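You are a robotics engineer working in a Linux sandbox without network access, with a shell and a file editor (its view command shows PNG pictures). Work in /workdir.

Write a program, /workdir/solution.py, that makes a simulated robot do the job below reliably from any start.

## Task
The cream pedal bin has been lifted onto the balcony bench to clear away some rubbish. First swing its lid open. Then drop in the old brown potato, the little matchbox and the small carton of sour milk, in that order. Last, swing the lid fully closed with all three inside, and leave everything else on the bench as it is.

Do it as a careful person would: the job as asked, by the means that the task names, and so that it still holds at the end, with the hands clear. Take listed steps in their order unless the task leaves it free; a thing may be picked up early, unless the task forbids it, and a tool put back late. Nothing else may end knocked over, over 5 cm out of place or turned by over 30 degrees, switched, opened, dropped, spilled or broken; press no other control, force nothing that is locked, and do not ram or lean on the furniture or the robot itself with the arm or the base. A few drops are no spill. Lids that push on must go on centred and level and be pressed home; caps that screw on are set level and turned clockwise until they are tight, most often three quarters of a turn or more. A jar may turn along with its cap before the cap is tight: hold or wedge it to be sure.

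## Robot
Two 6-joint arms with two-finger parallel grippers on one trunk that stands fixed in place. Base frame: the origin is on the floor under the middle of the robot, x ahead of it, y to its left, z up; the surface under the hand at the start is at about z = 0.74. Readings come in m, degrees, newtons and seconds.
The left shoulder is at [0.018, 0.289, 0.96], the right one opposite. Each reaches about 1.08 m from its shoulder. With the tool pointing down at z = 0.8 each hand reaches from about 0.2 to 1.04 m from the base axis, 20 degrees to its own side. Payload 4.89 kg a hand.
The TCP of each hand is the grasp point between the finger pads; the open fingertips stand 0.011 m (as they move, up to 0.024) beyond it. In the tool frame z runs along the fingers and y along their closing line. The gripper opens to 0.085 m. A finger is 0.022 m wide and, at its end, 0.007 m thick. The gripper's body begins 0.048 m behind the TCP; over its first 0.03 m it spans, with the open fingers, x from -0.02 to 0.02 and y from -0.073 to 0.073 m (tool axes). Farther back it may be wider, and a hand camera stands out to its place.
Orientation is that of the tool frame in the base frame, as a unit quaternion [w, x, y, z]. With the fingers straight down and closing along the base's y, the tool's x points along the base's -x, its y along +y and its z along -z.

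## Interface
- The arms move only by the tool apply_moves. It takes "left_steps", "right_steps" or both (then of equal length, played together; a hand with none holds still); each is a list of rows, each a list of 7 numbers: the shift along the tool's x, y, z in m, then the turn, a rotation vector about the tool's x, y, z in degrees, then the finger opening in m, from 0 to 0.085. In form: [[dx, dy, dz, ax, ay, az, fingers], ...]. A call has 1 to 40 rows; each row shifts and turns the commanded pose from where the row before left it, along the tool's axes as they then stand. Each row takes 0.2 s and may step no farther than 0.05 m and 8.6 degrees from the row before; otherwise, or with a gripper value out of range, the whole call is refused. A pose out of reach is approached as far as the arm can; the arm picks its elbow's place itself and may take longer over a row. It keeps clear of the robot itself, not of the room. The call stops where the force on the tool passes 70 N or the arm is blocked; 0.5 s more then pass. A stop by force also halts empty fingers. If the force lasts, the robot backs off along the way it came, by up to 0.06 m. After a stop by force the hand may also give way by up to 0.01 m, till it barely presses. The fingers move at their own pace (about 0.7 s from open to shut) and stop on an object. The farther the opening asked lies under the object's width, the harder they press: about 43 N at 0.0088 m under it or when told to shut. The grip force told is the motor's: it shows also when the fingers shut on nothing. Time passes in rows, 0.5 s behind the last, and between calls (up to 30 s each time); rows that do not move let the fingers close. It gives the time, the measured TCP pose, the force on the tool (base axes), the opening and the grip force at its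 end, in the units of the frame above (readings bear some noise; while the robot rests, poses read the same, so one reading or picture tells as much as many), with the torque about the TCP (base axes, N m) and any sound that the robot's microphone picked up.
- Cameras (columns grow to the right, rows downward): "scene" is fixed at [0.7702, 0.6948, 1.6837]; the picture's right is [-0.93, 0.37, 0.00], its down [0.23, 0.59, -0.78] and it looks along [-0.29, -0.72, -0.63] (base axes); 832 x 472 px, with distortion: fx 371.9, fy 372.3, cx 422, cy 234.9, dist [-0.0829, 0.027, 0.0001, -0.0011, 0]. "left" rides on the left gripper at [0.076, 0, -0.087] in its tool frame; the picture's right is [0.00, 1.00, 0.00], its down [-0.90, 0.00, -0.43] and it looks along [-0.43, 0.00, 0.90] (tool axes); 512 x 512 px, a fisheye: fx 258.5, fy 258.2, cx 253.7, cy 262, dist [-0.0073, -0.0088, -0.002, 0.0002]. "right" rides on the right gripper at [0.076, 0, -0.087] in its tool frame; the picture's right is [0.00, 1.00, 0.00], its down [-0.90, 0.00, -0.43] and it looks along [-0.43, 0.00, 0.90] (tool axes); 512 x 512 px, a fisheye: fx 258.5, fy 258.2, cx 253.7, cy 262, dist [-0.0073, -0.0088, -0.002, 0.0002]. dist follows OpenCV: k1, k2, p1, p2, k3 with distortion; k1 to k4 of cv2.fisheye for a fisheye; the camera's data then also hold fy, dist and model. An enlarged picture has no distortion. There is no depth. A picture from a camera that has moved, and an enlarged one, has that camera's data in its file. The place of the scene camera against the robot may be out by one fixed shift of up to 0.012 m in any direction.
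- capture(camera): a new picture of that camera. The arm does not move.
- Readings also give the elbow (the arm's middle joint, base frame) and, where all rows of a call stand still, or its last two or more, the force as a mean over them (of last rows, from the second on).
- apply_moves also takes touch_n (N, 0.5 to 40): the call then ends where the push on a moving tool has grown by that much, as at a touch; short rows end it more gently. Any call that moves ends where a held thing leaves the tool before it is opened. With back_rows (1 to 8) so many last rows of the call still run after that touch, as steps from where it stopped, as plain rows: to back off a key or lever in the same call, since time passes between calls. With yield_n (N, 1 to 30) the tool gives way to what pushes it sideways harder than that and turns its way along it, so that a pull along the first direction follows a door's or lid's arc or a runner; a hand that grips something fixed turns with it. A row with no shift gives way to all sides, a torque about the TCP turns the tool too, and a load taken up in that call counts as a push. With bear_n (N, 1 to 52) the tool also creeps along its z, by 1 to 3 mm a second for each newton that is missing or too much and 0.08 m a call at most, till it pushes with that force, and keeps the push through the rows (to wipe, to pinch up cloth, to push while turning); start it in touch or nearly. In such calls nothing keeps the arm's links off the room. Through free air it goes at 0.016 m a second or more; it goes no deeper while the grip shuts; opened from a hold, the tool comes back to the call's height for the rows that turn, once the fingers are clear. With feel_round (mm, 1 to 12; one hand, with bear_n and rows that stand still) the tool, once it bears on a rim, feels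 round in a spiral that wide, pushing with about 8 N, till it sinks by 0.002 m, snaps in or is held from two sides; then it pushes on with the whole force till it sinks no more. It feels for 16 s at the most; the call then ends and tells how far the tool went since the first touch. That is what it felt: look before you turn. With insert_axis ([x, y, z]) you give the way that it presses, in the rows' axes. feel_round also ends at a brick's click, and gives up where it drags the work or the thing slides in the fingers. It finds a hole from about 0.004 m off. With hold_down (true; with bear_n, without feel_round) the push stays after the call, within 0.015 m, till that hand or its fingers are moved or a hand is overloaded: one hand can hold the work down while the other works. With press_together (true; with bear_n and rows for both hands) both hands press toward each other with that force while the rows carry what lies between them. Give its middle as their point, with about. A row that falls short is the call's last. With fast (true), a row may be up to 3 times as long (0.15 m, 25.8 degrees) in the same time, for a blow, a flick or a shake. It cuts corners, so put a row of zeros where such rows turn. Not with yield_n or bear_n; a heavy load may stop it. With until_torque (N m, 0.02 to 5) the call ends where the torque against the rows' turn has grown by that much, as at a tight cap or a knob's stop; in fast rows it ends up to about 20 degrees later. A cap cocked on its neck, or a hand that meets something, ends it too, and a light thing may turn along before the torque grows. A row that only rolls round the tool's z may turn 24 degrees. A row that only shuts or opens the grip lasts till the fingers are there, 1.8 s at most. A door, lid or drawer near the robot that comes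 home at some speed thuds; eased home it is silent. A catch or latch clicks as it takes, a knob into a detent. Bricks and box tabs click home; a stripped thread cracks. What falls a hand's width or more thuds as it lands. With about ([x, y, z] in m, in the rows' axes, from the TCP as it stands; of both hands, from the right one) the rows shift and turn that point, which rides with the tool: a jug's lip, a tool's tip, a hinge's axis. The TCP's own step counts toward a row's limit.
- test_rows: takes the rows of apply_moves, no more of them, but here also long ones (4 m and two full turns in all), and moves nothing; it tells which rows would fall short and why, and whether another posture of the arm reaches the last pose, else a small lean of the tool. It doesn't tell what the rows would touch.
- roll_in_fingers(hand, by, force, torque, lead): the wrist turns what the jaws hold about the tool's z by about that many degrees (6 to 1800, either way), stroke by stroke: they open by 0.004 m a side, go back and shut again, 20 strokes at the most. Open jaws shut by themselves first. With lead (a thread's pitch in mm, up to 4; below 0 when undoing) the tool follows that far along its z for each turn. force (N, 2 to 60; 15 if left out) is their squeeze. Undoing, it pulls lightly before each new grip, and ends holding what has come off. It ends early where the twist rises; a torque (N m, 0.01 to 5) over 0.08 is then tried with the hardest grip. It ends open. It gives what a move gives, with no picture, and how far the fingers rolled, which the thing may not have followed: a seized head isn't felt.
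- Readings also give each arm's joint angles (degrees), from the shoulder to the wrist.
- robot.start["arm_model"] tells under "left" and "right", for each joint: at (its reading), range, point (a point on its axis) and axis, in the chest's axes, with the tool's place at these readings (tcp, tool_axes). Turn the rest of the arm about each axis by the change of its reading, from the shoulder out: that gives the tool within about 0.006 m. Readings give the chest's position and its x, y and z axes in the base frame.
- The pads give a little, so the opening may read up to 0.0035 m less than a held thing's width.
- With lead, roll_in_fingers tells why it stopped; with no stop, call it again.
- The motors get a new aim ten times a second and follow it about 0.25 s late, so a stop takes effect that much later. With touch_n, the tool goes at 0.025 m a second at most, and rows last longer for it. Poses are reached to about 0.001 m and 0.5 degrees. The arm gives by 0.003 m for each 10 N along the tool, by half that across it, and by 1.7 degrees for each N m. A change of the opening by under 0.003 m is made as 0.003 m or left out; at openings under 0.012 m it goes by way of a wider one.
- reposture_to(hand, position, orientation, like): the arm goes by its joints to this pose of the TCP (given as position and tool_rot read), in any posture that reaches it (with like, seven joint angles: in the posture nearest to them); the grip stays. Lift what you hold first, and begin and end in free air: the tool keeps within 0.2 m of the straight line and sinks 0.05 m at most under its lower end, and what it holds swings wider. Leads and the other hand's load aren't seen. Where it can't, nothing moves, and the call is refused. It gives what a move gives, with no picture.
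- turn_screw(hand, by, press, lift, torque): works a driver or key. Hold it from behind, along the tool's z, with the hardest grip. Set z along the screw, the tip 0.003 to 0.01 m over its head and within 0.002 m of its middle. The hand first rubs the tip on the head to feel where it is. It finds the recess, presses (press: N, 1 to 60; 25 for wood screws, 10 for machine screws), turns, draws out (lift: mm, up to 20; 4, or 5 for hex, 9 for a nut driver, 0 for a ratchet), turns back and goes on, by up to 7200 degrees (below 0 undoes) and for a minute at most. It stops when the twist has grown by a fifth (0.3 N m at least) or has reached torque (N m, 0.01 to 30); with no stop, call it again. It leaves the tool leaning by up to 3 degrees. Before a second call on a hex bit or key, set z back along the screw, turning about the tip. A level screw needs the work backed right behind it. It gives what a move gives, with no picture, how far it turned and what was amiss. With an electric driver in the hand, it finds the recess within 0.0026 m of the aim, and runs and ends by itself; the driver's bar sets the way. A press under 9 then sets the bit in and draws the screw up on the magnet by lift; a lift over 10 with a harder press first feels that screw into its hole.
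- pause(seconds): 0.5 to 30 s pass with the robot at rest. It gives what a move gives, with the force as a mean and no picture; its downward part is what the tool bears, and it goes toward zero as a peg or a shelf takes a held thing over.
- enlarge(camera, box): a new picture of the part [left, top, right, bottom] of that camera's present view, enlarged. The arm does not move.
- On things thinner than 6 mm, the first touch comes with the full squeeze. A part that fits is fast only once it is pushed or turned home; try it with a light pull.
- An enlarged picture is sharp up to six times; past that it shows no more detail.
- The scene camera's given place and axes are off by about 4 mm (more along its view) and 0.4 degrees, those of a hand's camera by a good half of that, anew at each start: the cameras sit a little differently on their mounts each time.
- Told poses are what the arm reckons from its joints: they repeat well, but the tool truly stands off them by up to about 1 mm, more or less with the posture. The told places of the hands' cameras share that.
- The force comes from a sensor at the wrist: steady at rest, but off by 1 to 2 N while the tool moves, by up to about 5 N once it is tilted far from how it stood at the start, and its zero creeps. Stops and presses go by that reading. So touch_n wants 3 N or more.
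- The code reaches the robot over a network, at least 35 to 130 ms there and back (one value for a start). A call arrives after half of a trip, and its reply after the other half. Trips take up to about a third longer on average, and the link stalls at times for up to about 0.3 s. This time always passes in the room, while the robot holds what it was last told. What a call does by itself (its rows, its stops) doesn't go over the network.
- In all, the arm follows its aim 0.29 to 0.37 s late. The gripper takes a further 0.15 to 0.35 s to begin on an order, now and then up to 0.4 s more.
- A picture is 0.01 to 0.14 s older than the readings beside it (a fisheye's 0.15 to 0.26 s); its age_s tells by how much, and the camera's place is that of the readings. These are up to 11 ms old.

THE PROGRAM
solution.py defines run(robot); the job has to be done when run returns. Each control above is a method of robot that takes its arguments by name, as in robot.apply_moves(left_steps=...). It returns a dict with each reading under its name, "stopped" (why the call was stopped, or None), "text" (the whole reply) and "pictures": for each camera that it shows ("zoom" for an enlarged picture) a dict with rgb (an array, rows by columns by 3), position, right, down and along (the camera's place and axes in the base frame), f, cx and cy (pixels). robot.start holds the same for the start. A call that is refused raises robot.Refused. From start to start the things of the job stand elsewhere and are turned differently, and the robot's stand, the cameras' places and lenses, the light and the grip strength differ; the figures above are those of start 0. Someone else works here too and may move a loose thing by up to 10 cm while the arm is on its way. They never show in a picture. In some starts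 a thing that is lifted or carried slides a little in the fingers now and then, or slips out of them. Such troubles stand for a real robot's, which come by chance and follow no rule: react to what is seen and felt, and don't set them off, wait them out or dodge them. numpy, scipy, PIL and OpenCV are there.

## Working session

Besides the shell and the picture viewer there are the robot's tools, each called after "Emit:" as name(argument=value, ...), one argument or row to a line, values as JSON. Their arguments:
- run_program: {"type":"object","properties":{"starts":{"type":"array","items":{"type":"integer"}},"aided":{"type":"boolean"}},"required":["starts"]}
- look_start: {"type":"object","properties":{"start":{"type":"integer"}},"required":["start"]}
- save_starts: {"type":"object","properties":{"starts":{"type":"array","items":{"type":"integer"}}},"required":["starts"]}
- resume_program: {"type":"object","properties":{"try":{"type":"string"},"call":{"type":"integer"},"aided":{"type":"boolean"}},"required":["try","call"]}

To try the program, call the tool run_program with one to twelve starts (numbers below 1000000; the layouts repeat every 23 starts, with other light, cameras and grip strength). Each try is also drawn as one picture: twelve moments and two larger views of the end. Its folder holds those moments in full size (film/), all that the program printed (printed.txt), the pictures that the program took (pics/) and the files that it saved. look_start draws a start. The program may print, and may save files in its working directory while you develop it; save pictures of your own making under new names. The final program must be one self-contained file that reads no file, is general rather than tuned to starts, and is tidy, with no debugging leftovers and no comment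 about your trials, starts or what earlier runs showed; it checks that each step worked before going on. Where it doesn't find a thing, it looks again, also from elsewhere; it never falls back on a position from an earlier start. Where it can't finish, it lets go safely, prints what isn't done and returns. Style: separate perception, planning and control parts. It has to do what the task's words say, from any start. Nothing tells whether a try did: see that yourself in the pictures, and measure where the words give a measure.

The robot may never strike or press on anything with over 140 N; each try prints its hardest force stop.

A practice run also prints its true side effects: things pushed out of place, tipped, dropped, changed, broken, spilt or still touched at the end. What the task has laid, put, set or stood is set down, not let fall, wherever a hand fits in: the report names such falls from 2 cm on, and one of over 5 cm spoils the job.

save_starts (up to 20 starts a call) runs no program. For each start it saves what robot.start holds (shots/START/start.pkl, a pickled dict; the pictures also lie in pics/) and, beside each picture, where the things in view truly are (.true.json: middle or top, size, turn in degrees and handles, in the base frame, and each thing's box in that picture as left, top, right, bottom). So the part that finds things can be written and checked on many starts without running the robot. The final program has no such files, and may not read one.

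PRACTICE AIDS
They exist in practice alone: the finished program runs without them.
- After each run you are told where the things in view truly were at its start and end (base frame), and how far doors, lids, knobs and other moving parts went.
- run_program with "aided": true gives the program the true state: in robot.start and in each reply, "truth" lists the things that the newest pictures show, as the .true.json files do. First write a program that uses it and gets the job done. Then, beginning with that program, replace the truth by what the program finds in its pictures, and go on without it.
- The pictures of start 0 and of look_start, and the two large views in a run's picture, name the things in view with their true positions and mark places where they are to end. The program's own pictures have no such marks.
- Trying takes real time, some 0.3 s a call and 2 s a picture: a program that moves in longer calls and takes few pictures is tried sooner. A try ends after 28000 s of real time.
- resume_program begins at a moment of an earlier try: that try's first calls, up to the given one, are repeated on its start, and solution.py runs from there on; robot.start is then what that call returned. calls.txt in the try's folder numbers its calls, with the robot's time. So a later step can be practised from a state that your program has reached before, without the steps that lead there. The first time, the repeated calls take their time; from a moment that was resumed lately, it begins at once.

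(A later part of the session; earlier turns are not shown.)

View /workdir/view/a.png

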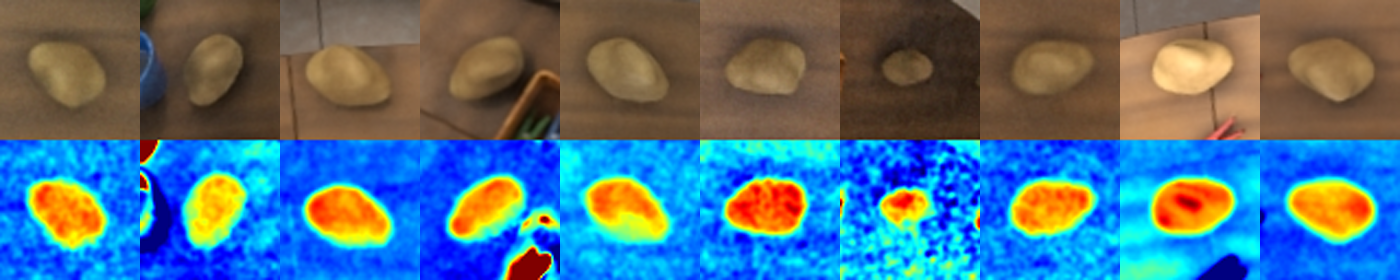

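```bash
cd /workdir && ls -la . src runs shots | head -120 && cat src/p0_head.py
```

```text
.:
total 96
drwxr-xr-x  8 agent agent  4096 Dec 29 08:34 .
drwxr-xr-x 22 root  root   4096 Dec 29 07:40 ..
-rw-r--r--  1 agent agent  1218 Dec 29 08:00 base.py
-rw-r--r--  1 agent agent  1928 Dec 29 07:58 cam.py
-rw-r--r--  1 agent agent   477 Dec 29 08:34 data.py
-rw-r--r--  1 agent agent  1061 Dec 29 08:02 m1.py
-rw-r--r--  1 agent agent  1334 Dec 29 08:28 mock.py
-rw-r--r--  1 agent agent   735 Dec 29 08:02 mont.py
drwxr-xr-x  2 agent agent  4096 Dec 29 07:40 pics
-rw-r--r--  1 agent agent  1670 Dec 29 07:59 pole.py
drwxr-xr-x 39 agent agent  4096 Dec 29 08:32 runs
drwxr-xr-x 42 agent agent  4096 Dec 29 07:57 shots
-rw-r--r--  1 agent agent 27720 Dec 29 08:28 solution.py
drwxr-xr-x  2 agent agent  4096 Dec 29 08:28 src
drwxr-xr-x  3 agent agent  4096 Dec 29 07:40 start0
-rw-r--r--  1 agent agent  1753 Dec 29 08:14 t_plan.py
-rw-r--r--  1 agent agent   638 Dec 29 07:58 tab.py
drwxr-xr-x  2 agent agent  4096 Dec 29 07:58 view

runs:
total 156
drwxr-xr-x 39 agent agent 4096 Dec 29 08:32 .
drwxr-xr-x  8 agent agent 4096 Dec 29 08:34 ..
drwxr-xr-x  4 agent agent 4096 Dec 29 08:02 003_start2
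drwxr-xr-x  4 agent agent 4096 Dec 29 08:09 004_start2
drwxr-xr-x  4 agent agent 4096 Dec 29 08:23 005_start0
drwxr-xr-x  4 agent agent 4096 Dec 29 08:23 005_start13
drwxr-xr-x  4 agent agent 4096 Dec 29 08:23 005_start14
drwxr-xr-x  4 agent agent 4096 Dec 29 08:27 006_start0
drwxr-xr-x  4 agent agent 4096 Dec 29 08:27 006_start1
drwxr-xr-x  4 agent agent 4096 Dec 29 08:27 006_start12
drwxr-xr-x  4 agent agent 4096 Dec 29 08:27 006_start13
drwxr-xr-x  4 agent agent 4096 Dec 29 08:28 006_start15
drwxr-xr-x  4 agent agent 4096 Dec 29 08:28 006_start17
drwxr-xr-x  4 agent agent 4096 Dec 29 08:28 006_start18
drwxr-xr-x  4 agent agent 4096 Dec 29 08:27 006_start20
drwxr-xr-x  4 agent agent 4096 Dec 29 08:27 006_start22
drwxr-xr-x  4 agent agent 4096 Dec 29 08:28 006_start31
drwxr-xr-x  4 agent agent 4096 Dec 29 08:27 006_start5
drwxr-xr-x  4 agent agent 4096 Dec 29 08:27 006_start7
drwxr-xr-x  4 agent agent 4096 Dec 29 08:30 007_start0
drwxr-xr-x  4 agent agent 4096 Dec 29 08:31 007_start1
drwxr-xr-x  4 agent agent 4096 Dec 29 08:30 007_start12
drwxr-xr-x  4 agent agent 4096 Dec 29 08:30 007_start13
drwxr-xr-x  4 agent agent 4096 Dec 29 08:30 007_start15
drwxr-xr-x  4 agent agent 4096 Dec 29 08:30 007_start18
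drwxr-xr-x  4 agent agent 4096 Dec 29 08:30 007_start20
drwxr-xr-x  4 agent agent 4096 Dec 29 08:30 007_start31
drwxr-xr-x  4 agent agent 4096 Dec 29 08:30 007_start5
drwxr-xr-x  4 agent agent 4096 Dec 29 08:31 007_start7
drwxr-xr-x  4 agent agent 4096 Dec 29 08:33 008_start0
drwxr-xr-x  4 agent agent 4096 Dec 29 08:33 008_start1
drwxr-xr-x  4 agent agent 4096 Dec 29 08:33 008_start12
drwxr-xr-x  4 agent agent 4096 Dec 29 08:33 008_start13
drwxr-xr-x  4 agent agent 4096 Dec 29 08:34 008_start15
drwxr-xr-x  4 agent agent 4096 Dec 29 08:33 008_start18
drwxr-xr-x  4 agent agent 4096 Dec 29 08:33 008_start20
drwxr-xr-x  4 agent agent 4096 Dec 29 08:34 008_start31
drwxr-xr-x  4 agent agent 4096 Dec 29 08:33 008_start5
drwxr-xr-x  4 agent agent 4096 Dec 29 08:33 008_start7

shots:
total 168
drwxr-xr-x 42 agent agent 4096 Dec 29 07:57 .
drwxr-xr-x  8 agent agent 4096 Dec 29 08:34 ..
drwxr-xr-x  3 agent agent 4096 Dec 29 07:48 0
drwxr-xr-x  3 agent agent 4096 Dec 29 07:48 1
drwxr-xr-x  3 agent agent 4096 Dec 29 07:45 10
drwxr-xr-x  3 agent agent 4096 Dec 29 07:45 11
drwxr-xr-x  3 agent agent 4096 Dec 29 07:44 12
drwxr-xr-x  3 agent agent 4096 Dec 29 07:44 13
drwxr-xr-x  3 agent agent 4096 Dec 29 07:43 14
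drwxr-xr-x  3 agent agent 4096 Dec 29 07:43 15
drwxr-xr-x  3 agent agent 4096 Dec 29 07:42 16
drwxr-xr-x  3 agent agent 4096 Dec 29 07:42 17
drwxr-xr-x  3 agent agent 4096 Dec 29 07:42 18
drwxr-xr-x  3 agent agent 4096 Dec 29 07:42 19
drwxr-xr-x  3 agent agent 4096 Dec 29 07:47 2
drwxr-xr-x  3 agent agent 4096 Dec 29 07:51 20
drwxr-xr-x  3 agent agent 4096 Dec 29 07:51 21
drwxr-xr-x  3 agent agent 4096 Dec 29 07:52 22
drwxr-xr-x  3 agent agent 4096 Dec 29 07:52 23
drwxr-xr-x  3 agent agent 4096 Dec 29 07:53 24
drwxr-xr-x  3 agent agent 4096 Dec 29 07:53 25
drwxr-xr-x  3 agent agent 4096 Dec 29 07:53 26
drwxr-xr-x  3 agent agent 4096 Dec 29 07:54 27
drwxr-xr-x  3 agent agent 4096 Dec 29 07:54 28
drwxr-xr-x  3 agent agent 4096 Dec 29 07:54 29
drwxr-xr-x  3 agent agent 4096 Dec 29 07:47 3
drwxr-xr-x  3 agent agent 4096 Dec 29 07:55 30
drwxr-xr-x  3 agent agent 4096 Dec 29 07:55 31
drwxr-xr-x  3 agent agent 4096 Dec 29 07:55 32
drwxr-xr-x  3 agent agent 4096 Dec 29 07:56 33
drwxr-xr-x  3 agent agent 4096 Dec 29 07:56 34
drwxr-xr-x  3 agent agent 4096 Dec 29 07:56 35
drwxr-xr-x  3 agent agent 4096 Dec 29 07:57 36
drwxr-xr-x  3 agent agent 4096 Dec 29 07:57 37
drwxr-xr-x  3 agent agent 4096 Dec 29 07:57 38
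drwxr-xr-x  3 agent agent 4096 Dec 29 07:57 39
drwxr-xr-x  3 agent agent 4096 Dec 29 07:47 4
drwxr-xr-x  3 agent agent 4096 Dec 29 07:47 5
drwxr-xr-x  3 agent agent 4096 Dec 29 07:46 6
drwxr-xr-x  3 agent agent 4096 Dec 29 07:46 7
drwxr-xr-x  3 agent agent 4096 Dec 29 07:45 8
drwxr-xr-x  3 agent agent 4096 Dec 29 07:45 9

src:
total 52
drwxr-xr-x 2 agent agent  4096 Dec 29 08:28 .
drwxr-xr-x 8 agent agent  4096 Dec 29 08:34 ..
-rw-r--r-- 1 agent agent  2418 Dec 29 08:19 dev1.py
-rw-r--r-- 1 agent agent  1481 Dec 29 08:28 dev2.py
-rw-r--r-- 1 agent agent   536 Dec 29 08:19 edges.py
-rw-r--r-- 1 agent agent  3045 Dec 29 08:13 p0_head.py
-rw-r--r-- 1 agent agent 18430 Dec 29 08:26 p2_plan.py
-rw-r--r-- 1 agent agent  4228 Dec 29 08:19 p3_hand.py
"""Open the pedal bin, drop in the potato, the matchbox and the milk carton, and shut it again.

Perception finds the bench, the bin and the rubbish in the cameras' pictures.
Planning turns that into collision-free arm paths, grasps and lid swings.
Control plays the plans and checks every step before the next one begins.
"""
import heapq
import itertools
from dataclasses import dataclass, field, replace

import cv2
import numpy as np
from scipy import ndimage, optimize
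from scipy.spatial.transform import Rotation

# ======================================================================================
# Dimensions (m, degrees) and small geometry helpers
# ======================================================================================

BENCH_Z = 0.74
BENCH_DEPTH = 0.60
WALL_BEHIND_EDGE = 0.622        # the room's fixtures, measured from the bench's front edge
WINDOW_BEHIND_EDGE = 0.665
SILL_Z = 1.16
POLE_BEHIND_EDGE = 0.374        # the laundry pole runs along the bench, overhead
POLE_Z = 1.62

BIN_RADIUS = 0.125
BIN_INNER_RADIUS = 0.115
RIM_Z = BENCH_Z + 0.345
HINGE_Z = RIM_Z + 0.004
LID_RADIUS = 0.126
LID_HEIGHT = 0.033
LID_OPEN = 94.0
TAB_REACH = 0.147               # from the lid's middle to the tab's outer edge
TAB_HALF_WIDTH = 0.036
TAB_ABOVE_HINGE = 0.002

JAWS_OPEN = 0.085

X, Y, Z = np.eye(3)


class Trouble(Exception):
    """A step could not be planned or did not work."""


def unit(v):
    v = np.asarray(v, float)
    return v / np.linalg.norm(v, axis=-1, keepdims=True)


def heading(degrees):
    """Level unit vector(s) at that angle from the base's x."""
    a = np.radians(degrees)
    return np.stack([np.cos(a), np.sin(a), np.zeros_like(a)], -1)


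def turn(axis, degrees):
    return Rotation.from_rotvec(np.asarray(axis, float) * np.radians(degrees)).as_matrix()


def tool_axes(along, camera_side):
    """Tool frame(s) with the fingers pointing `along` and the camera toward `camera_side`."""
    z = unit(along)
    x = unit(camera_side - z * np.sum(camera_side * z, -1, keepdims=True))
    x, z = np.broadcast_arrays(x, z)
    return np.stack([x, np.cross(z, x), z], -1)


def angle_between(rot_a, rot_b):
    cosine = (np.sum(rot_a * rot_b, axis=(-2, -1)) - 1) / 2
    return np.degrees(np.arccos(np.clip(cosine, -1, 1)))


@dataclass
class Bin:
    """The pedal bin: its axis, the direction of tab and pedal, and the lid's angle."""
    x: float
    y: float
    facing: float
    lid: float = 0.0

    @property
    def foot(self):
        return np.array([self.x, self.y, BENCH_Z])

    @property
    def hinge(self):
        return np.array([self.x, self.y, HINGE_Z]) - LID_RADIUS * heading(self.facing)

    def lid_axes(self, angle=None):
        """Columns: from the hinge to the tab, along the hinge, out of the lid's top."""
        a = np.radians(self.lid if angle is None else angle)[..., None]
        front = heading(self.facing)
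        out, up = front * np.cos(a) + Z * np.sin(a), Z * np.cos(a) - front * np.sin(a)
        return np.stack([out, np.cross(up, out), up], -1)
```

```bash
cd /workdir && cat src/p2_plan.py
```

```text
# ======================================================================================
# Planning: kinematics, clearances, routes, grasps and the lid's swing
# ======================================================================================

class Kinematics:
    """Closed-form model of one arm, elbow up. The left arm mirrors the right one."""

    UPPER, FORE, SIDE, WRIST, TOOL = 0.425, 0.392, 0.134, 0.100, 0.242
    LOW = np.array([-120.0, -60.0, 12.0, -58.0, 14.0, -168.0])
    HIGH = np.array([120.0, 100.0, 155.0, 265.0, 166.0, 168.0])

    def __init__(self, side, start):
        self.mirror = np.array([1.0, 1.0 if side == "right" else -1.0, 1.0])
        base = np.add(start["chest position"], start["arm_model"][side]["point"][0])
        self.shoulder = base * self.mirror

    def _flip(self, rot):
        return rot * self.mirror[:, None] * self.mirror[None, :]

    def joints(self, position, rot):
        """Joint angles (..., 6) for TCP poses; NaN where a pose is out of reach."""
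        rot = self._flip(np.asarray(rot))
        z = rot[..., 2]
        w = np.asarray(position) * self.mirror - self.TOOL * z - self.shoulder
        z, x = np.broadcast_to(z, w.shape), np.broadcast_to(rot[..., 0], w.shape)
        with np.errstate(invalid="ignore", divide="ignore"):
            pan = np.arctan2(w[..., 1], w[..., 0]) - np.arcsin(self.SIDE / np.hypot(w[..., 0], w[..., 1]))
            ahead = heading(np.degrees(pan))
            swivel = np.arccos(np.clip(np.sum(z * np.cross(Z, ahead), -1), -1, 1))
            pitch = np.arctan2(-np.sum(z * ahead, -1), -z[..., 2])
            link = ahead * np.cos(pitch)[..., None] - Z * np.sin(pitch)[..., None]
            roll = np.arctan2(np.sum(x * np.cross(link, z), -1), -np.sum(x * link, -1))
            w = w - self.WRIST * link
            out, up = np.sum(w * ahead, -1), w[..., 2]
            bend = np.arccos((out ** 2 + up ** 2 - self.UPPER ** 2 - self.FORE ** 2) / (2 * self.UPPER * self.FORE))
            lean = np.arctan2(out, up) - np.arctan2(self.FORE * np.sin(bend), self.UPPER + self.FORE * np.cos(bend))
        return np.degrees(np.stack([pan, lean, bend, lean + bend - pitch, swivel, roll], -1))

    def slack(self, q):
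        """Degrees left to the nearest joint limit; negative where there is no such posture."""
        return np.nan_to_num(np.minimum(q - self.LOW, self.HIGH - q).min(-1), nan=-1.0)

    def _chain(self, q):
        _, lean, bend, wrist, swivel, roll = np.moveaxis(np.radians(q)[..., None], -2, 0)
        ahead = heading(q[..., 0])
        side = np.cross(Z, ahead)
        elbow = self.shoulder + self.UPPER * (np.sin(lean) * ahead + np.cos(lean) * Z)
        fore = elbow + self.FORE * (np.sin(lean + bend) * ahead + np.cos(lean + bend) * Z)
        pitch = lean + bend - wrist
        link = np.cos(pitch) * ahead - np.sin(pitch) * Z
        z = np.cos(swivel) * side - np.sin(swivel) * (np.sin(pitch) * ahead + np.cos(pitch) * Z)
        x = np.sin(roll) * np.cross(link, z) - np.cos(roll) * link
        centre = fore + self.SIDE * side + self.WRIST * link
        return side, elbow, fore, link, centre, np.stack([x, np.cross(z, x), z], -1)

    def pose(self, q):
        *_, centre, rot = self._chain(q)
        return (centre + self.TOOL * rot[..., 2]) * self.mirror, self._flip(rot)

    def links(self, q):
        """Spheres (centres, radii) round the upper arm, the forearm and the wrist."""
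        side, elbow, fore, link, centre, rot = self._chain(q)
        shoulder = np.broadcast_to(self.shoulder, elbow.shape)

        def spheres(*capsules):
            centres = [a + (b - a) * t for a, b, _, n in capsules for t in np.linspace(0, 1, n)]
            radii = [r for _, _, r, n in capsules for _ in range(n)]
            return np.stack(centres, -2) * self.mirror, np.array(radii)

        return (spheres((shoulder - 0.10 * Z, shoulder + 0.02 * Z, 0.07, 2),
                        (shoulder + 0.15 * side, elbow + 0.15 * side, 0.062, 8),
                        (elbow + 0.02 * side, elbow + 0.09 * side, 0.062, 2)),
                spheres((elbow + 0.007 * side, fore + 0.007 * side, 0.048, 10)),
                spheres((fore - 0.02 * side, fore + 0.09 * side, 0.046, 3),
                        (centre - 0.12 * link, centre - 0.04 * link, 0.046, 3),
                        (centre - 0.02 * rot[..., 2], centre + 0.09 * rot[..., 2], 0.045, 4)))


def fingertip_reach(opening):
    """How far the fingertips stand beyond the TCP at an opening."""
    return 0.024 - 0.013 * (opening / JAWS_OPEN) ** 2.4


def finger_spheres(opening):
    """Rows x, y, z, radius in the tool frame, round the two pads."""
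    tip, half = fingertip_reach(opening), opening / 2
    return np.array([(x, s * (half + r), z, r) for s in (-1, 1) for x in (-0.006, 0.006)
                     for z, r in ((tip - 0.005, 0.005), (tip - 0.016, 0.006), (tip - 0.029, 0.008))])


def gripper_spheres(opening):
    """Rows x, y, z, radius in the tool frame, round linkage, body, camera and back box."""
    half = opening / 2
    linkage = [(0, s * y, z, r) for s in (-1, 1)
               for y, z, r in ((half + 0.012, -0.032, 0.017), (0.028 + 0.65 * half, -0.056, 0.021),
                               (0.040 + 0.33 * half, -0.080, 0.022))]
    return np.array(linkage + [(0, 0, -0.070, 0.028), (0, 0, -0.105, 0.042), (0, 0, -0.135, 0.042),
                               (0.082, 0, -0.102, 0.024), (0.055, 0, -0.117, 0.014),
                               (-0.042, 0, -0.095, 0.022), (-0.042, 0, -0.118, 0.022)])


def placed(spheres, position, rot):
    return position[..., None, :] + spheres[:, :3] @ np.swapaxes(rot, -1, -2), spheres[:, 3]


def joined(*groups):
    return np.concatenate([g[0] for g in groups], -2), np.concatenate([g[1] for g in groups])


def sphere_gap(a, b):
    """Least gap between two groups of spheres."""
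    square = (np.sum(a[0] ** 2, -1)[..., :, None] + np.sum(b[0] ** 2, -1)[..., None, :]
              - 2 * a[0] @ np.swapaxes(b[0], -1, -2))
    return (np.sqrt(np.maximum(square, 0)) - a[1][:, None] - b[1]).min((-2, -1))


def solid_distance(*overshoots):
    """Signed distance to a solid, from how far a point lies past each of its faces."""
    over = np.stack(np.broadcast_arrays(*overshoots))
    return np.linalg.norm(np.maximum(over, 0), axis=0) + np.minimum(over.max(0), 0)


def bin_distance(pedal_bin, points, lid_angle=None):
    """Distance from points (..., n, 3) to the bin's wall, pedal, hinge, lid and tab."""
    front = heading(pedal_bin.facing)
    u, v, h = np.moveaxis((points - pedal_bin.foot) @ np.stack([front, np.cross(Z, front), Z], -1), -1, 0)
    r, rim = np.hypot(u, v), RIM_Z - BENCH_Z
    a, b, c = np.moveaxis((points - pedal_bin.hinge) @ pedal_bin.lid_axes(lid_angle), -1, 0)
    lid_r = np.hypot(a - LID_RADIUS, b)
    return np.minimum.reduce([
        solid_distance(np.maximum(r - BIN_RADIUS, BIN_INNER_RADIUS - r), h - rim),
        solid_distance(np.abs(u - 0.15) - 0.03, np.abs(v) - 0.045, h - 0.05),
        solid_distance(np.abs(u + 0.128) - 0.01, np.abs(v) - 0.04, np.abs(h - rim) - 0.02),
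        np.maximum(solid_distance(lid_r - LID_RADIUS, np.maximum(-c - 0.004, c - LID_HEIGHT)),
                   (lid_r - LID_RADIUS + c - 0.008) / np.sqrt(2)),
        solid_distance(np.abs(a - LID_RADIUS - TAB_REACH + 0.015) - 0.015, np.abs(b) - TAB_HALF_WIDTH,
                       np.abs(c - TAB_ABOVE_HINGE) - 0.003)])


def room_distance(edge, points):
    """Distance to the wall, the window, the laundry pole and the robot's own mast."""
    x, y, z = np.moveaxis(points, -1, 0)
    return np.minimum.reduce([
        solid_distance(edge + WALL_BEHIND_EDGE - x, z - SILL_Z),
        edge + WINDOW_BEHIND_EDGE - x,
        np.hypot(x - edge - POLE_BEHIND_EDGE, z - POLE_Z) - 0.03,
        solid_distance(np.hypot(x + 0.08, y) - 0.06, z - 1.5),
        np.linalg.norm(points - (-0.05, 0.0, 1.53), axis=-1) - 0.14,
        1.85 - z])


@dataclass
class Planner:
    """Clearances and routes for one arm, as the world stands now."""
    arm: Kinematics
    edge: float                 # x of the bench's front edge
    bin: Bin                    # None while it has not been found
    clutter: object             # function: points -> distance to the things on the bench
    other_arm: tuple            # spheres
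    opening: float = JAWS_OPEN
    load: np.ndarray = None     # spheres of what the hand holds, in the tool frame

    def clearance(self, q, lid_angle=None, fingers_touch=None):
        """Least gap (m) at postures q. `fingers_touch` ("lid", "bench") exempts the pads from that."""
        usable = self.arm.slack(q) >= 0
        gaps = np.full(usable.shape, -1.0)
        if lid_angle is not None:
            lid_angle = np.broadcast_to(lid_angle, usable.shape)[usable]
        q = q[usable]
        if len(q) == 0:
            return gaps
        position, rot = self.arm.pose(q)
        upper, fore, wrist = self.arm.links(q)
        gripper = placed(gripper_spheres(self.opening), position, rot)
        tips = finger_spheres(self.opening)
        tips = placed(tips if self.load is None else np.vstack([tips, self.load]), position, rot)
        hand = joined(gripper, tips)
        points, radii = whole = joined((upper[0][:, 3:], upper[1][3:]), fore, wrist, hand)
        pads = np.arange(len(radii)) >= len(radii) - len(tips[1])

        def least(distance, exempt=None):
            return np.where(pads & (exempt is not None and exempt == fingers_touch), 1.0, distance - radii).min(-1)

        plate = solid_distance(points[..., 0] - 0.17, np.abs(points[..., 1]) - 0.6, points[..., 2] - 0.81)
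        found = [least(room_distance(self.edge, points)), least(plate), least(self.clutter(points)),
                 least(points[..., 2] - BENCH_Z, "bench"), sphere_gap(whole, self.other_arm) - 0.03,
                 sphere_gap(joined(wrist, hand), upper) - 0.01, sphere_gap(hand, fore) + 0.01]
        if self.bin is not None:
            found.append(least(bin_distance(self.bin, points, lid_angle), "lid"))
        gaps[usable] = np.minimum.reduce(found)
        return gaps

    def clearance_at(self, position, rot, **options):
        return self.clearance(self.arm.joints(position, rot), **options)

    def line_clearance(self, start, end, rot, samples=6, **options):
        """Least gap along straight TCP moves (broadcast over leading axes)."""
        t = np.linspace(0, 1, samples)[:, None]
        points = start[..., None, :] * (1 - t) + end[..., None, :] * t
        return self.clearance_at(points, rot[..., None, :, :], **options).min(-1)

    @staticmethod
    def effort(q_a, q_b):
        """Roughly how far (m) the arm's parts travel between postures."""
        return np.linalg.norm(np.radians(q_a - q_b) * (0.7, 0.7, 0.5, 0.3, 0.3, 0.1), axis=-1)

    def _keeps_off_floor(self, q):
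        """What the hand holds is carried over the bench."""
        if self.load is None:
            return np.ones(q.shape[:-1], bool)
        return self.arm.pose(q)[0][..., 0] > self.edge + 0.02

    def _waypoints(self, q_start, q_goal, count, rng):
        """Random postures whose tool turns and stands about as at the route's two ends."""
        ends, rots = self.arm.pose(np.array([q_start, q_goal]))
        share = rng.random((count, 1))
        position = ends[0] * (1 - share) + ends[1] * share + rng.normal(0, 0.13, (count, 3)) + 0.05 * Z
        near_end = rng.random(count) < 0.3
        position[near_end] = (ends[rng.integers(2, size=count)] + rng.normal(0, 0.06, (count, 3)))[near_end]
        rot = self.arm.pose(q_start * (1 - share) + q_goal * share)[1]
        return self.arm.joints(position, Rotation.from_rotvec(rng.normal(0, 0.2, (count, 3))).as_matrix() @ rot)

    def route(self, q_start, q_goal):
        """Postures from start to goal, joined by straight lines in joint space; None if none is found."""
        rng = np.random.default_rng(0)
        ends = np.array([q_start, q_goal])
        end_gaps = self.clearance(ends)
        for margin, count in ((0.04, 250), (0.025, 500), (0.012, 1200)):
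            def is_free(a, b):
                q = np.linspace(a, b, 2 + int(self.effort(a, b) / 0.012))
                away = self.effort(q[:, None], ends)
                needed = np.minimum(margin, (end_gaps - 0.003 + 0.1 * away).min(1))
                return np.all((self.clearance(q) >= needed) & (self._keeps_off_floor(q) | (away.min(1) < 0.08)))

            if is_free(q_start, q_goal):
                return ends
            nodes = self._waypoints(q_start, q_goal, count, rng)
            nodes = nodes[self.clearance(nodes) >= margin]
            nodes = np.vstack([ends, nodes[self._keeps_off_floor(nodes)]])
            path = self._search(nodes, is_free)
            if path is not None:
                return nodes[path]
        return None

    def _search(self, nodes, is_free, budget=500):
        """A* from node 0 to node 1; an edge is checked only when it is about to be used."""
        cost = self.effort(nodes[:, None], nodes[None]) + 0.05
        queue, paths = [(0.0, 0.0, 0, None)], {}
        while queue and budget > 0:
            _, so_far, node, parent = heapq.heappop(queue)
            if node in paths:
                continue
            if parent is not None:
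                budget -= 1
                if not is_free(nodes[parent], nodes[node]):
                    continue
            paths[node] = paths.get(parent, []) + [node]
            if node == 1:
                return paths[node]
            for other in {1, *np.argsort(cost[node])[1:16]} - paths.keys():
                total = so_far + cost[node, other]
                heapq.heappush(queue, (total + 1.5 * cost[other, 1], total, other, node))
        return None


CAMERA_ON_TOOL = np.array([0.076, 0.0, -0.087])


def plan_views(planner, eye, target, count=900):
    """Postures, best first, that put the hand's camera near `eye` with `target` in clear view."""
    rng = np.random.default_rng(1)
    spread = rng.choice([0.0, 0.02, 0.05, 0.10], (count, 1))
    shift = rng.normal(0, 1, (count, 3)) * spread
    sight = unit(target - eye - shift)
    along = unit(sight + rng.normal(0, 1, (count, 3)) * (0.05 + 1.5 * spread))
    yaw = rng.normal(0, 1, count) * rng.choice([10, 60], count)
    rot = tool_axes(along, heading(180 + yaw))
    q = planner.arm.joints(eye + shift - rot @ CAMERA_ON_TOOL, rot)
    cost = np.linalg.norm(shift, axis=1) + 0.2 * np.linalg.norm(along - sight, axis=1) + 0.0005 * np.abs(yaw)
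    usable = (planner.clearance(q) > 0.03) & (planner.arm.slack(q) > 4) & (np.sum(along * sight, 1) > 0.93)
    return [(cost[i], q[i]) for i in np.argsort(cost) if usable[i]]


FORK_STANDOFF = 0.05            # the jaws slide on and off the tab over this distance
FORK_SPREAD = 0.016             # and are opened by this much more while they do


def fork_poses(pedal_bin, lid_angle, yaw, tilt, flip, back=0.0):
    """TCP poses with the tab between the fingers (all arguments broadcast).

    The fingers point at the tab from `yaw` degrees beside the lid's middle line and `tilt` degrees
    above its plane, `back` short of their place; `flip` (+1, -1) chooses the camera's side.
    """
    lid_angle, yaw, tilt, back = np.broadcast_arrays(np.asarray(lid_angle, float), yaw, np.radians(tilt), back)
    level = heading(yaw)
    along = -level * np.cos(tilt)[..., None] - Z * np.sin(tilt)[..., None]
    overlap = 0.012
    clear_of_rim = 2 * LID_RADIUS + 0.005 + overlap * np.abs(level[..., :1]) + 0.011 * np.abs(level[..., 1:2])
    on_tab = clear_of_rim * X + 0.017 * level[..., 1:2] * Y + TAB_ABOVE_HINGE * Z
    tcp = on_tab - along * (fingertip_reach(0.03) - overlap + back)[..., None]
    axes = pedal_bin.lid_axes(lid_angle)
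    return pedal_bin.hinge + (axes @ tcp[..., None])[..., 0], axes @ tool_axes(along, flip * np.cross(Z, level))


@dataclass
class Swing:
    """A way to lead the lid by its tab, which lies loosely between the two fingers."""
    shut: np.ndarray            # the fork's yaw and tilt with the lid shut
    open: np.ndarray            # and with the lid open
    flip: int

    @property
    def gap(self):
        """The opening that cages the tab without gripping it."""
        return 0.020 + 0.032 * np.tan(np.radians(max(abs(self.shut[1]), abs(self.open[1]))))

    def poses(self, pedal_bin, lid_angle, back=0.0):
        share = np.asarray(lid_angle, float)[..., None] / LID_OPEN
        yaw, tilt = np.moveaxis(self.shut * (1 - share) + self.open * share, -1, 0)
        return fork_poses(pedal_bin, lid_angle, yaw, tilt, self.flip, back)


def plan_swings(planner):
    """Usable swings as (merit, swing), the roomiest first."""
    planner = replace(planner, opening=0.045)
    slants = np.array([(yaw, tilt) for yaw in range(-100, 101, 10) for tilt in range(-40, 41, 10)
                       if abs(np.sin(np.radians(tilt)) * np.cos(np.radians(yaw))) < 0.27], float)

    def merit(q, lid_angle):
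        gap = planner.clearance(q, lid_angle=lid_angle, fingers_touch="lid").min(-1)
        return np.where(gap > 0.004, np.minimum(gap, 0.025) + 0.0005 * np.minimum(planner.arm.slack(q).min(-1), 15), -1)

    def best_slants(lid_angle, flip, allowed):
        poses = fork_poses(planner.bin, lid_angle, allowed[:, :1], allowed[:, 1:], flip, np.linspace(0, FORK_STANDOFF, 3))
        value = merit(planner.arm.joints(*poses), lid_angle) - 0.00015 * np.abs(allowed[:, 1])
        return [(value[i], allowed[i]) for i in np.argsort(-value)[:40] if value[i] > -0.5]

    found = []
    arc = np.linspace(0, LID_OPEN, 11)
    for flip in (-1, 1):
        pairs = itertools.product(best_slants(0.0, flip, slants[slants[:, 1] >= 0]), best_slants(LID_OPEN, flip, slants))
        options = [(min(a, b) + 0.2 * max(a, b) - 0.00008 * np.abs(shut - opened).sum(), Swing(shut, opened, flip))
                   for (a, shut), (b, opened) in pairs if abs(shut[0] - opened[0]) <= 70]
        options = sorted(options, key=lambda entry: -entry[0])[:400]
        if options:
            q = planner.arm.joints(*map(np.array, zip(*(swing.poses(planner.bin, arc) for _, swing in options))))
            smooth = np.nan_to_num(np.abs(np.diff(q, axis=1)).max((1, 2)), nan=360) < 30
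            found += [(ends + between, swing) for (ends, swing), between, is_smooth
                      in zip(options, merit(q, arc), smooth) if between > 0 and is_smooth]
    return sorted(found, key=lambda entry: -entry[0])
```

```bash
cd /workdir && cat src/p3_hand.py src/dev1.py src/dev2.py
```

```text
# ======================================================================================
# Control: moving the hands
# ======================================================================================

class Link:
    """The robot together with its latest readings."""

    def __init__(self, robot):
        self.robot = robot
        self.readings = robot.start

    def call(self, control, **arguments):
        reply = getattr(self.robot, control)(**arguments)
        if "left_position" in reply:
            self.readings = reply
        return reply


class Hand:
    """Turns poses in the base frame into rows for one arm."""

    def __init__(self, link, side):
        self.link, self.side = link, side
        self.arm = Kinematics(side, link.robot.start)
        self.outward = 1.0 if side == "left" else -1.0
        self.opening = JAWS_OPEN
        self.load = None

    def reading(self, name):
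        return self.link.readings[f"{self.side}_{name}"]

    @property
    def pose(self):
        w, *xyz = self.reading("tool_rot")
        return np.array(self.reading("position")), Rotation.from_quat([*xyz, w]).as_matrix()

    @property
    def joints(self):
        return self.arm.joints(*self.pose)

    @property
    def spheres(self):
        hand = np.vstack([gripper_spheres(self.opening), finger_spheres(self.opening)])
        return joined(*self.arm.links(self.joints), placed(hand, *self.pose))

    def follow(self, positions, rots, **options):
        """Pass through the poses, one row each. Returns why the hand stopped early, or None."""
        position, rot = self.pose
        rows = []
        for next_position, next_rot in zip(positions, rots):
            twist = Rotation.from_matrix(rot.T @ next_rot).as_rotvec(degrees=True)
            shift = next_position - position
            parts = int(max(np.linalg.norm(shift) / 0.048, np.linalg.norm(twist) / 8.4)) + 1
            for _ in range(parts):
                rows.append([*map(float, rot.T @ shift / parts), *map(float, twist / parts), float(self.opening)])
                rot = rot @ Rotation.from_rotvec(twist / parts, degrees=True).as_matrix()
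            position = next_position
        for chunk in np.array_split(np.array(rows), -(-len(rows) // 40)):
            stopped = self.link.call("apply_moves", **{f"{self.side}_steps": chunk.tolist()}, **options)["stopped"]
            if stopped:
                return stopped
        if np.linalg.norm(self.pose[0] - position) > 0.008 or angle_between(self.pose[1], rot) > 3:
            return "the hand fell short of its aim"
        return None

    @staticmethod
    def eased(length):
        """Shares of a move, one a row, that start and end gently; `length` counts full-speed rows."""
        speeds = np.r_[0.3, 0.65, np.ones(max(0, int(np.ceil(length - 1.9)))), 0.65, 0.3]
        return np.cumsum(speeds) / speeds.sum()

    def straight(self, position, rot=None, step=0.03, **options):
        start, start_rot = self.pose
        twist = Rotation.from_matrix(start_rot.T @ (start_rot if rot is None else rot)).as_rotvec()
        share = self.eased(max(np.linalg.norm(position - start) / step, np.degrees(np.linalg.norm(twist)) / 6))[:, None]
        rots = start_rot @ Rotation.from_rotvec(share * twist).as_matrix()
        return self.follow(start + share * (position - start), rots, **options)

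    def along(self, route):
        """Follow a route of postures."""
        step = 0.045 if self.load is None else 0.035
        postures = []
        for a, b in zip(route, route[1:]):
            positions, rots = self.arm.pose(np.linspace(a, b, 11))
            length = 10 * max(np.linalg.norm(np.diff(positions, axis=0), axis=1).max() / step,
                              angle_between(rots[1:], rots[:-1]).max() / 8, np.abs(b - a).max() / 100)
            postures.append(a + self.eased(length)[:, None] * (b - a))
        return self.follow(*self.arm.pose(np.vstack(postures)))

    def set_jaws(self, opening):
        self.opening = opening
        self.link.call("apply_moves", **{f"{self.side}_steps": [[0.0] * 6 + [float(opening)]] * 2})

    def picture(self):
        return self.link.call("capture", camera=self.side)["pictures"][self.side]


import json
def run(robot):
    link=Link(robot); H={s:Hand(link,s) for s in ('left','right')}; O={'left':'right','right':'left'}
    T={t['name']:t for t in robot.start['truth']}
    b=T['pedal bin']; B=Bin(*b['centre'][:2],b['yaw']-90)
    key=(B.x,B.y); edge=EDGES[key]
    def planner(s,ceil=0.9): return Planner(H[s].arm,edge,B,lambda p:p[...,2]-ceil,H[O[s]].spheres,H[s].opening)
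    def goto(s,p,R,ceil=0.9):
        P=planner(s,ceil); q=H[s].arm.joints(np.array(p,float),R)
        if P.clearance(q)<0: print('bad goal',s,p,P.clearance(q)); return False
        r=P.route(H[s].joints,q)
        if r is None: print('no route',s,p); return False
        st=H[s].along(r)
        if st: print('STOP',s,p,st,len(r),[l for l in link.readings['text'].split('\n') if 'reach' in l])
        return not st
    D=tool_axes(-Z,-X)
    def park(s): return goto(s,[0.36,H[s].outward*0.62,1.25],D)
    def rep(tag,s):
        r=link.call('capture',camera=s); tr=r['truth']
        print(tag,H[s].reading('ft_force'),[(x.get('now'),x['centre'],x.get('yaw')) for x in tr if 'bin' in x['name']])
    def heard(): 
        for l in link.readings['text'].split('\n'):
            if 'heard' in l: print(l)
    park('left')
    for x,y in [(0.2,-0.15),(0.5,-0.2),(0.5,-0.5),(0.2,-0.55)]:
        if goto('right',[edge+x,y,1.25],D): H['right'].picture()
    park('right')
    for x,y in [(0.2,0.5),(0.5,0.45),(0.2,0.15)]:
        if goto('left',[edge+x,y,1.25],D): H['left'].picture()
    if goto('left',[B.x+0.076,B.y,1.25],D) or goto('left',[B.x,B.y,1.25],D): H['left'].picture()
    park('left')
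    opts=sorted([(m,s,w) for s in H for m,w in plan_swings(planner(s))[:3]],key=lambda e:-e[0])
    m,s,w=opts[0]; h=H[s]; print(m,s,w)
    def swing(a0,a1):
        h.set_jaws(w.gap+FORK_SPREAD)
        if not goto(s,*w.poses(B,a0,FORK_STANDOFF)): return
        h.picture()
        st=h.straight(*w.poses(B,a0),step=0.012); heard()
        h.set_jaws(w.gap); heard(); rep('in %s'%st,s)
        a=a0+(a1-a0)*(1-np.cos(np.linspace(0,np.pi,37)[1:]))/2
        st=h.follow(*w.poses(B,a)); heard(); B.lid=a1
        print(h.reading('ft_force'))
        h.set_jaws(w.gap+FORK_SPREAD); heard()
        h.straight(*w.poses(B,a1,FORK_STANDOFF),step=0.02); heard(); rep('out %s'%st,s)
    swing(0,LID_OPEN)
    h.set_jaws(JAWS_OPEN); park(s)
    link.call('capture',camera='scene')
    swing(LID_OPEN,0)
    h.set_jaws(JAWS_OPEN); park(s)
def run(robot):
    link=Link(robot); H={s:Hand(link,s) for s in ('left','right')}; O={'left':'right','right':'left'}
    T={t['name']:t for t in robot.start['truth']}
    b=T['pedal bin']; B=Bin(*b['centre'][:2],b['yaw']-90)
    edge=EDGES[(B.x,B.y)]
    def planner(s,ceil=1.14): return Planner(H[s].arm,edge,B,lambda p:solid_distance(p[...,2]-ceil,edge+0.1-p[...,0]),H[O[s]].spheres,H[s].opening)
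    def goq(s,q):
        r=planner(s).route(H[s].joints,q)
        if r is None: print('no route',s); return False
        st=H[s].along(r)
        if st: print('STOP',s,st,len(r),[l for l in link.readings['text'].split('\n') if 'reach' in l])
        return not st
    def look(s,eye,target):
        v=plan_views(planner(s),np.array(eye),np.array(target))
        if not v: print('no view',eye); return
        if goq(s,v[0][1]): H[s].picture()
    def park(s): return goq(s,H[s].arm.joints(np.array([0.36,H[s].outward*0.62,1.25]),tool_axes(-Z,-X)))
    park('left')
    lid={s:plan_views(planner(s),B.foot+0.6*Z,B.foot+0.35*Z) for s in H}
    ls=min(H,key=lambda s:lid[s][0][0] if lid[s] else 9)
    for s,spots in (('right',[(0.02,-0.1),(0.44,-0.22),(0.36,-0.52),(0.02,-0.5)]),('left',[(0.02,0.55),(0.44,0.44),(0.02,0.18)])):
        if s=='right' and ls==s: look(s,B.foot+0.6*Z,B.foot+0.35*Z)
        for x,y in spots: look(s,[edge+x,y,1.33],[edge+0.5*(x+0.3),0.85*y,BENCH_Z])
        if s=='left' and ls==s: look(s,B.foot+0.6*Z,B.foot+0.35*Z)
        if s=='right': park(s)
```

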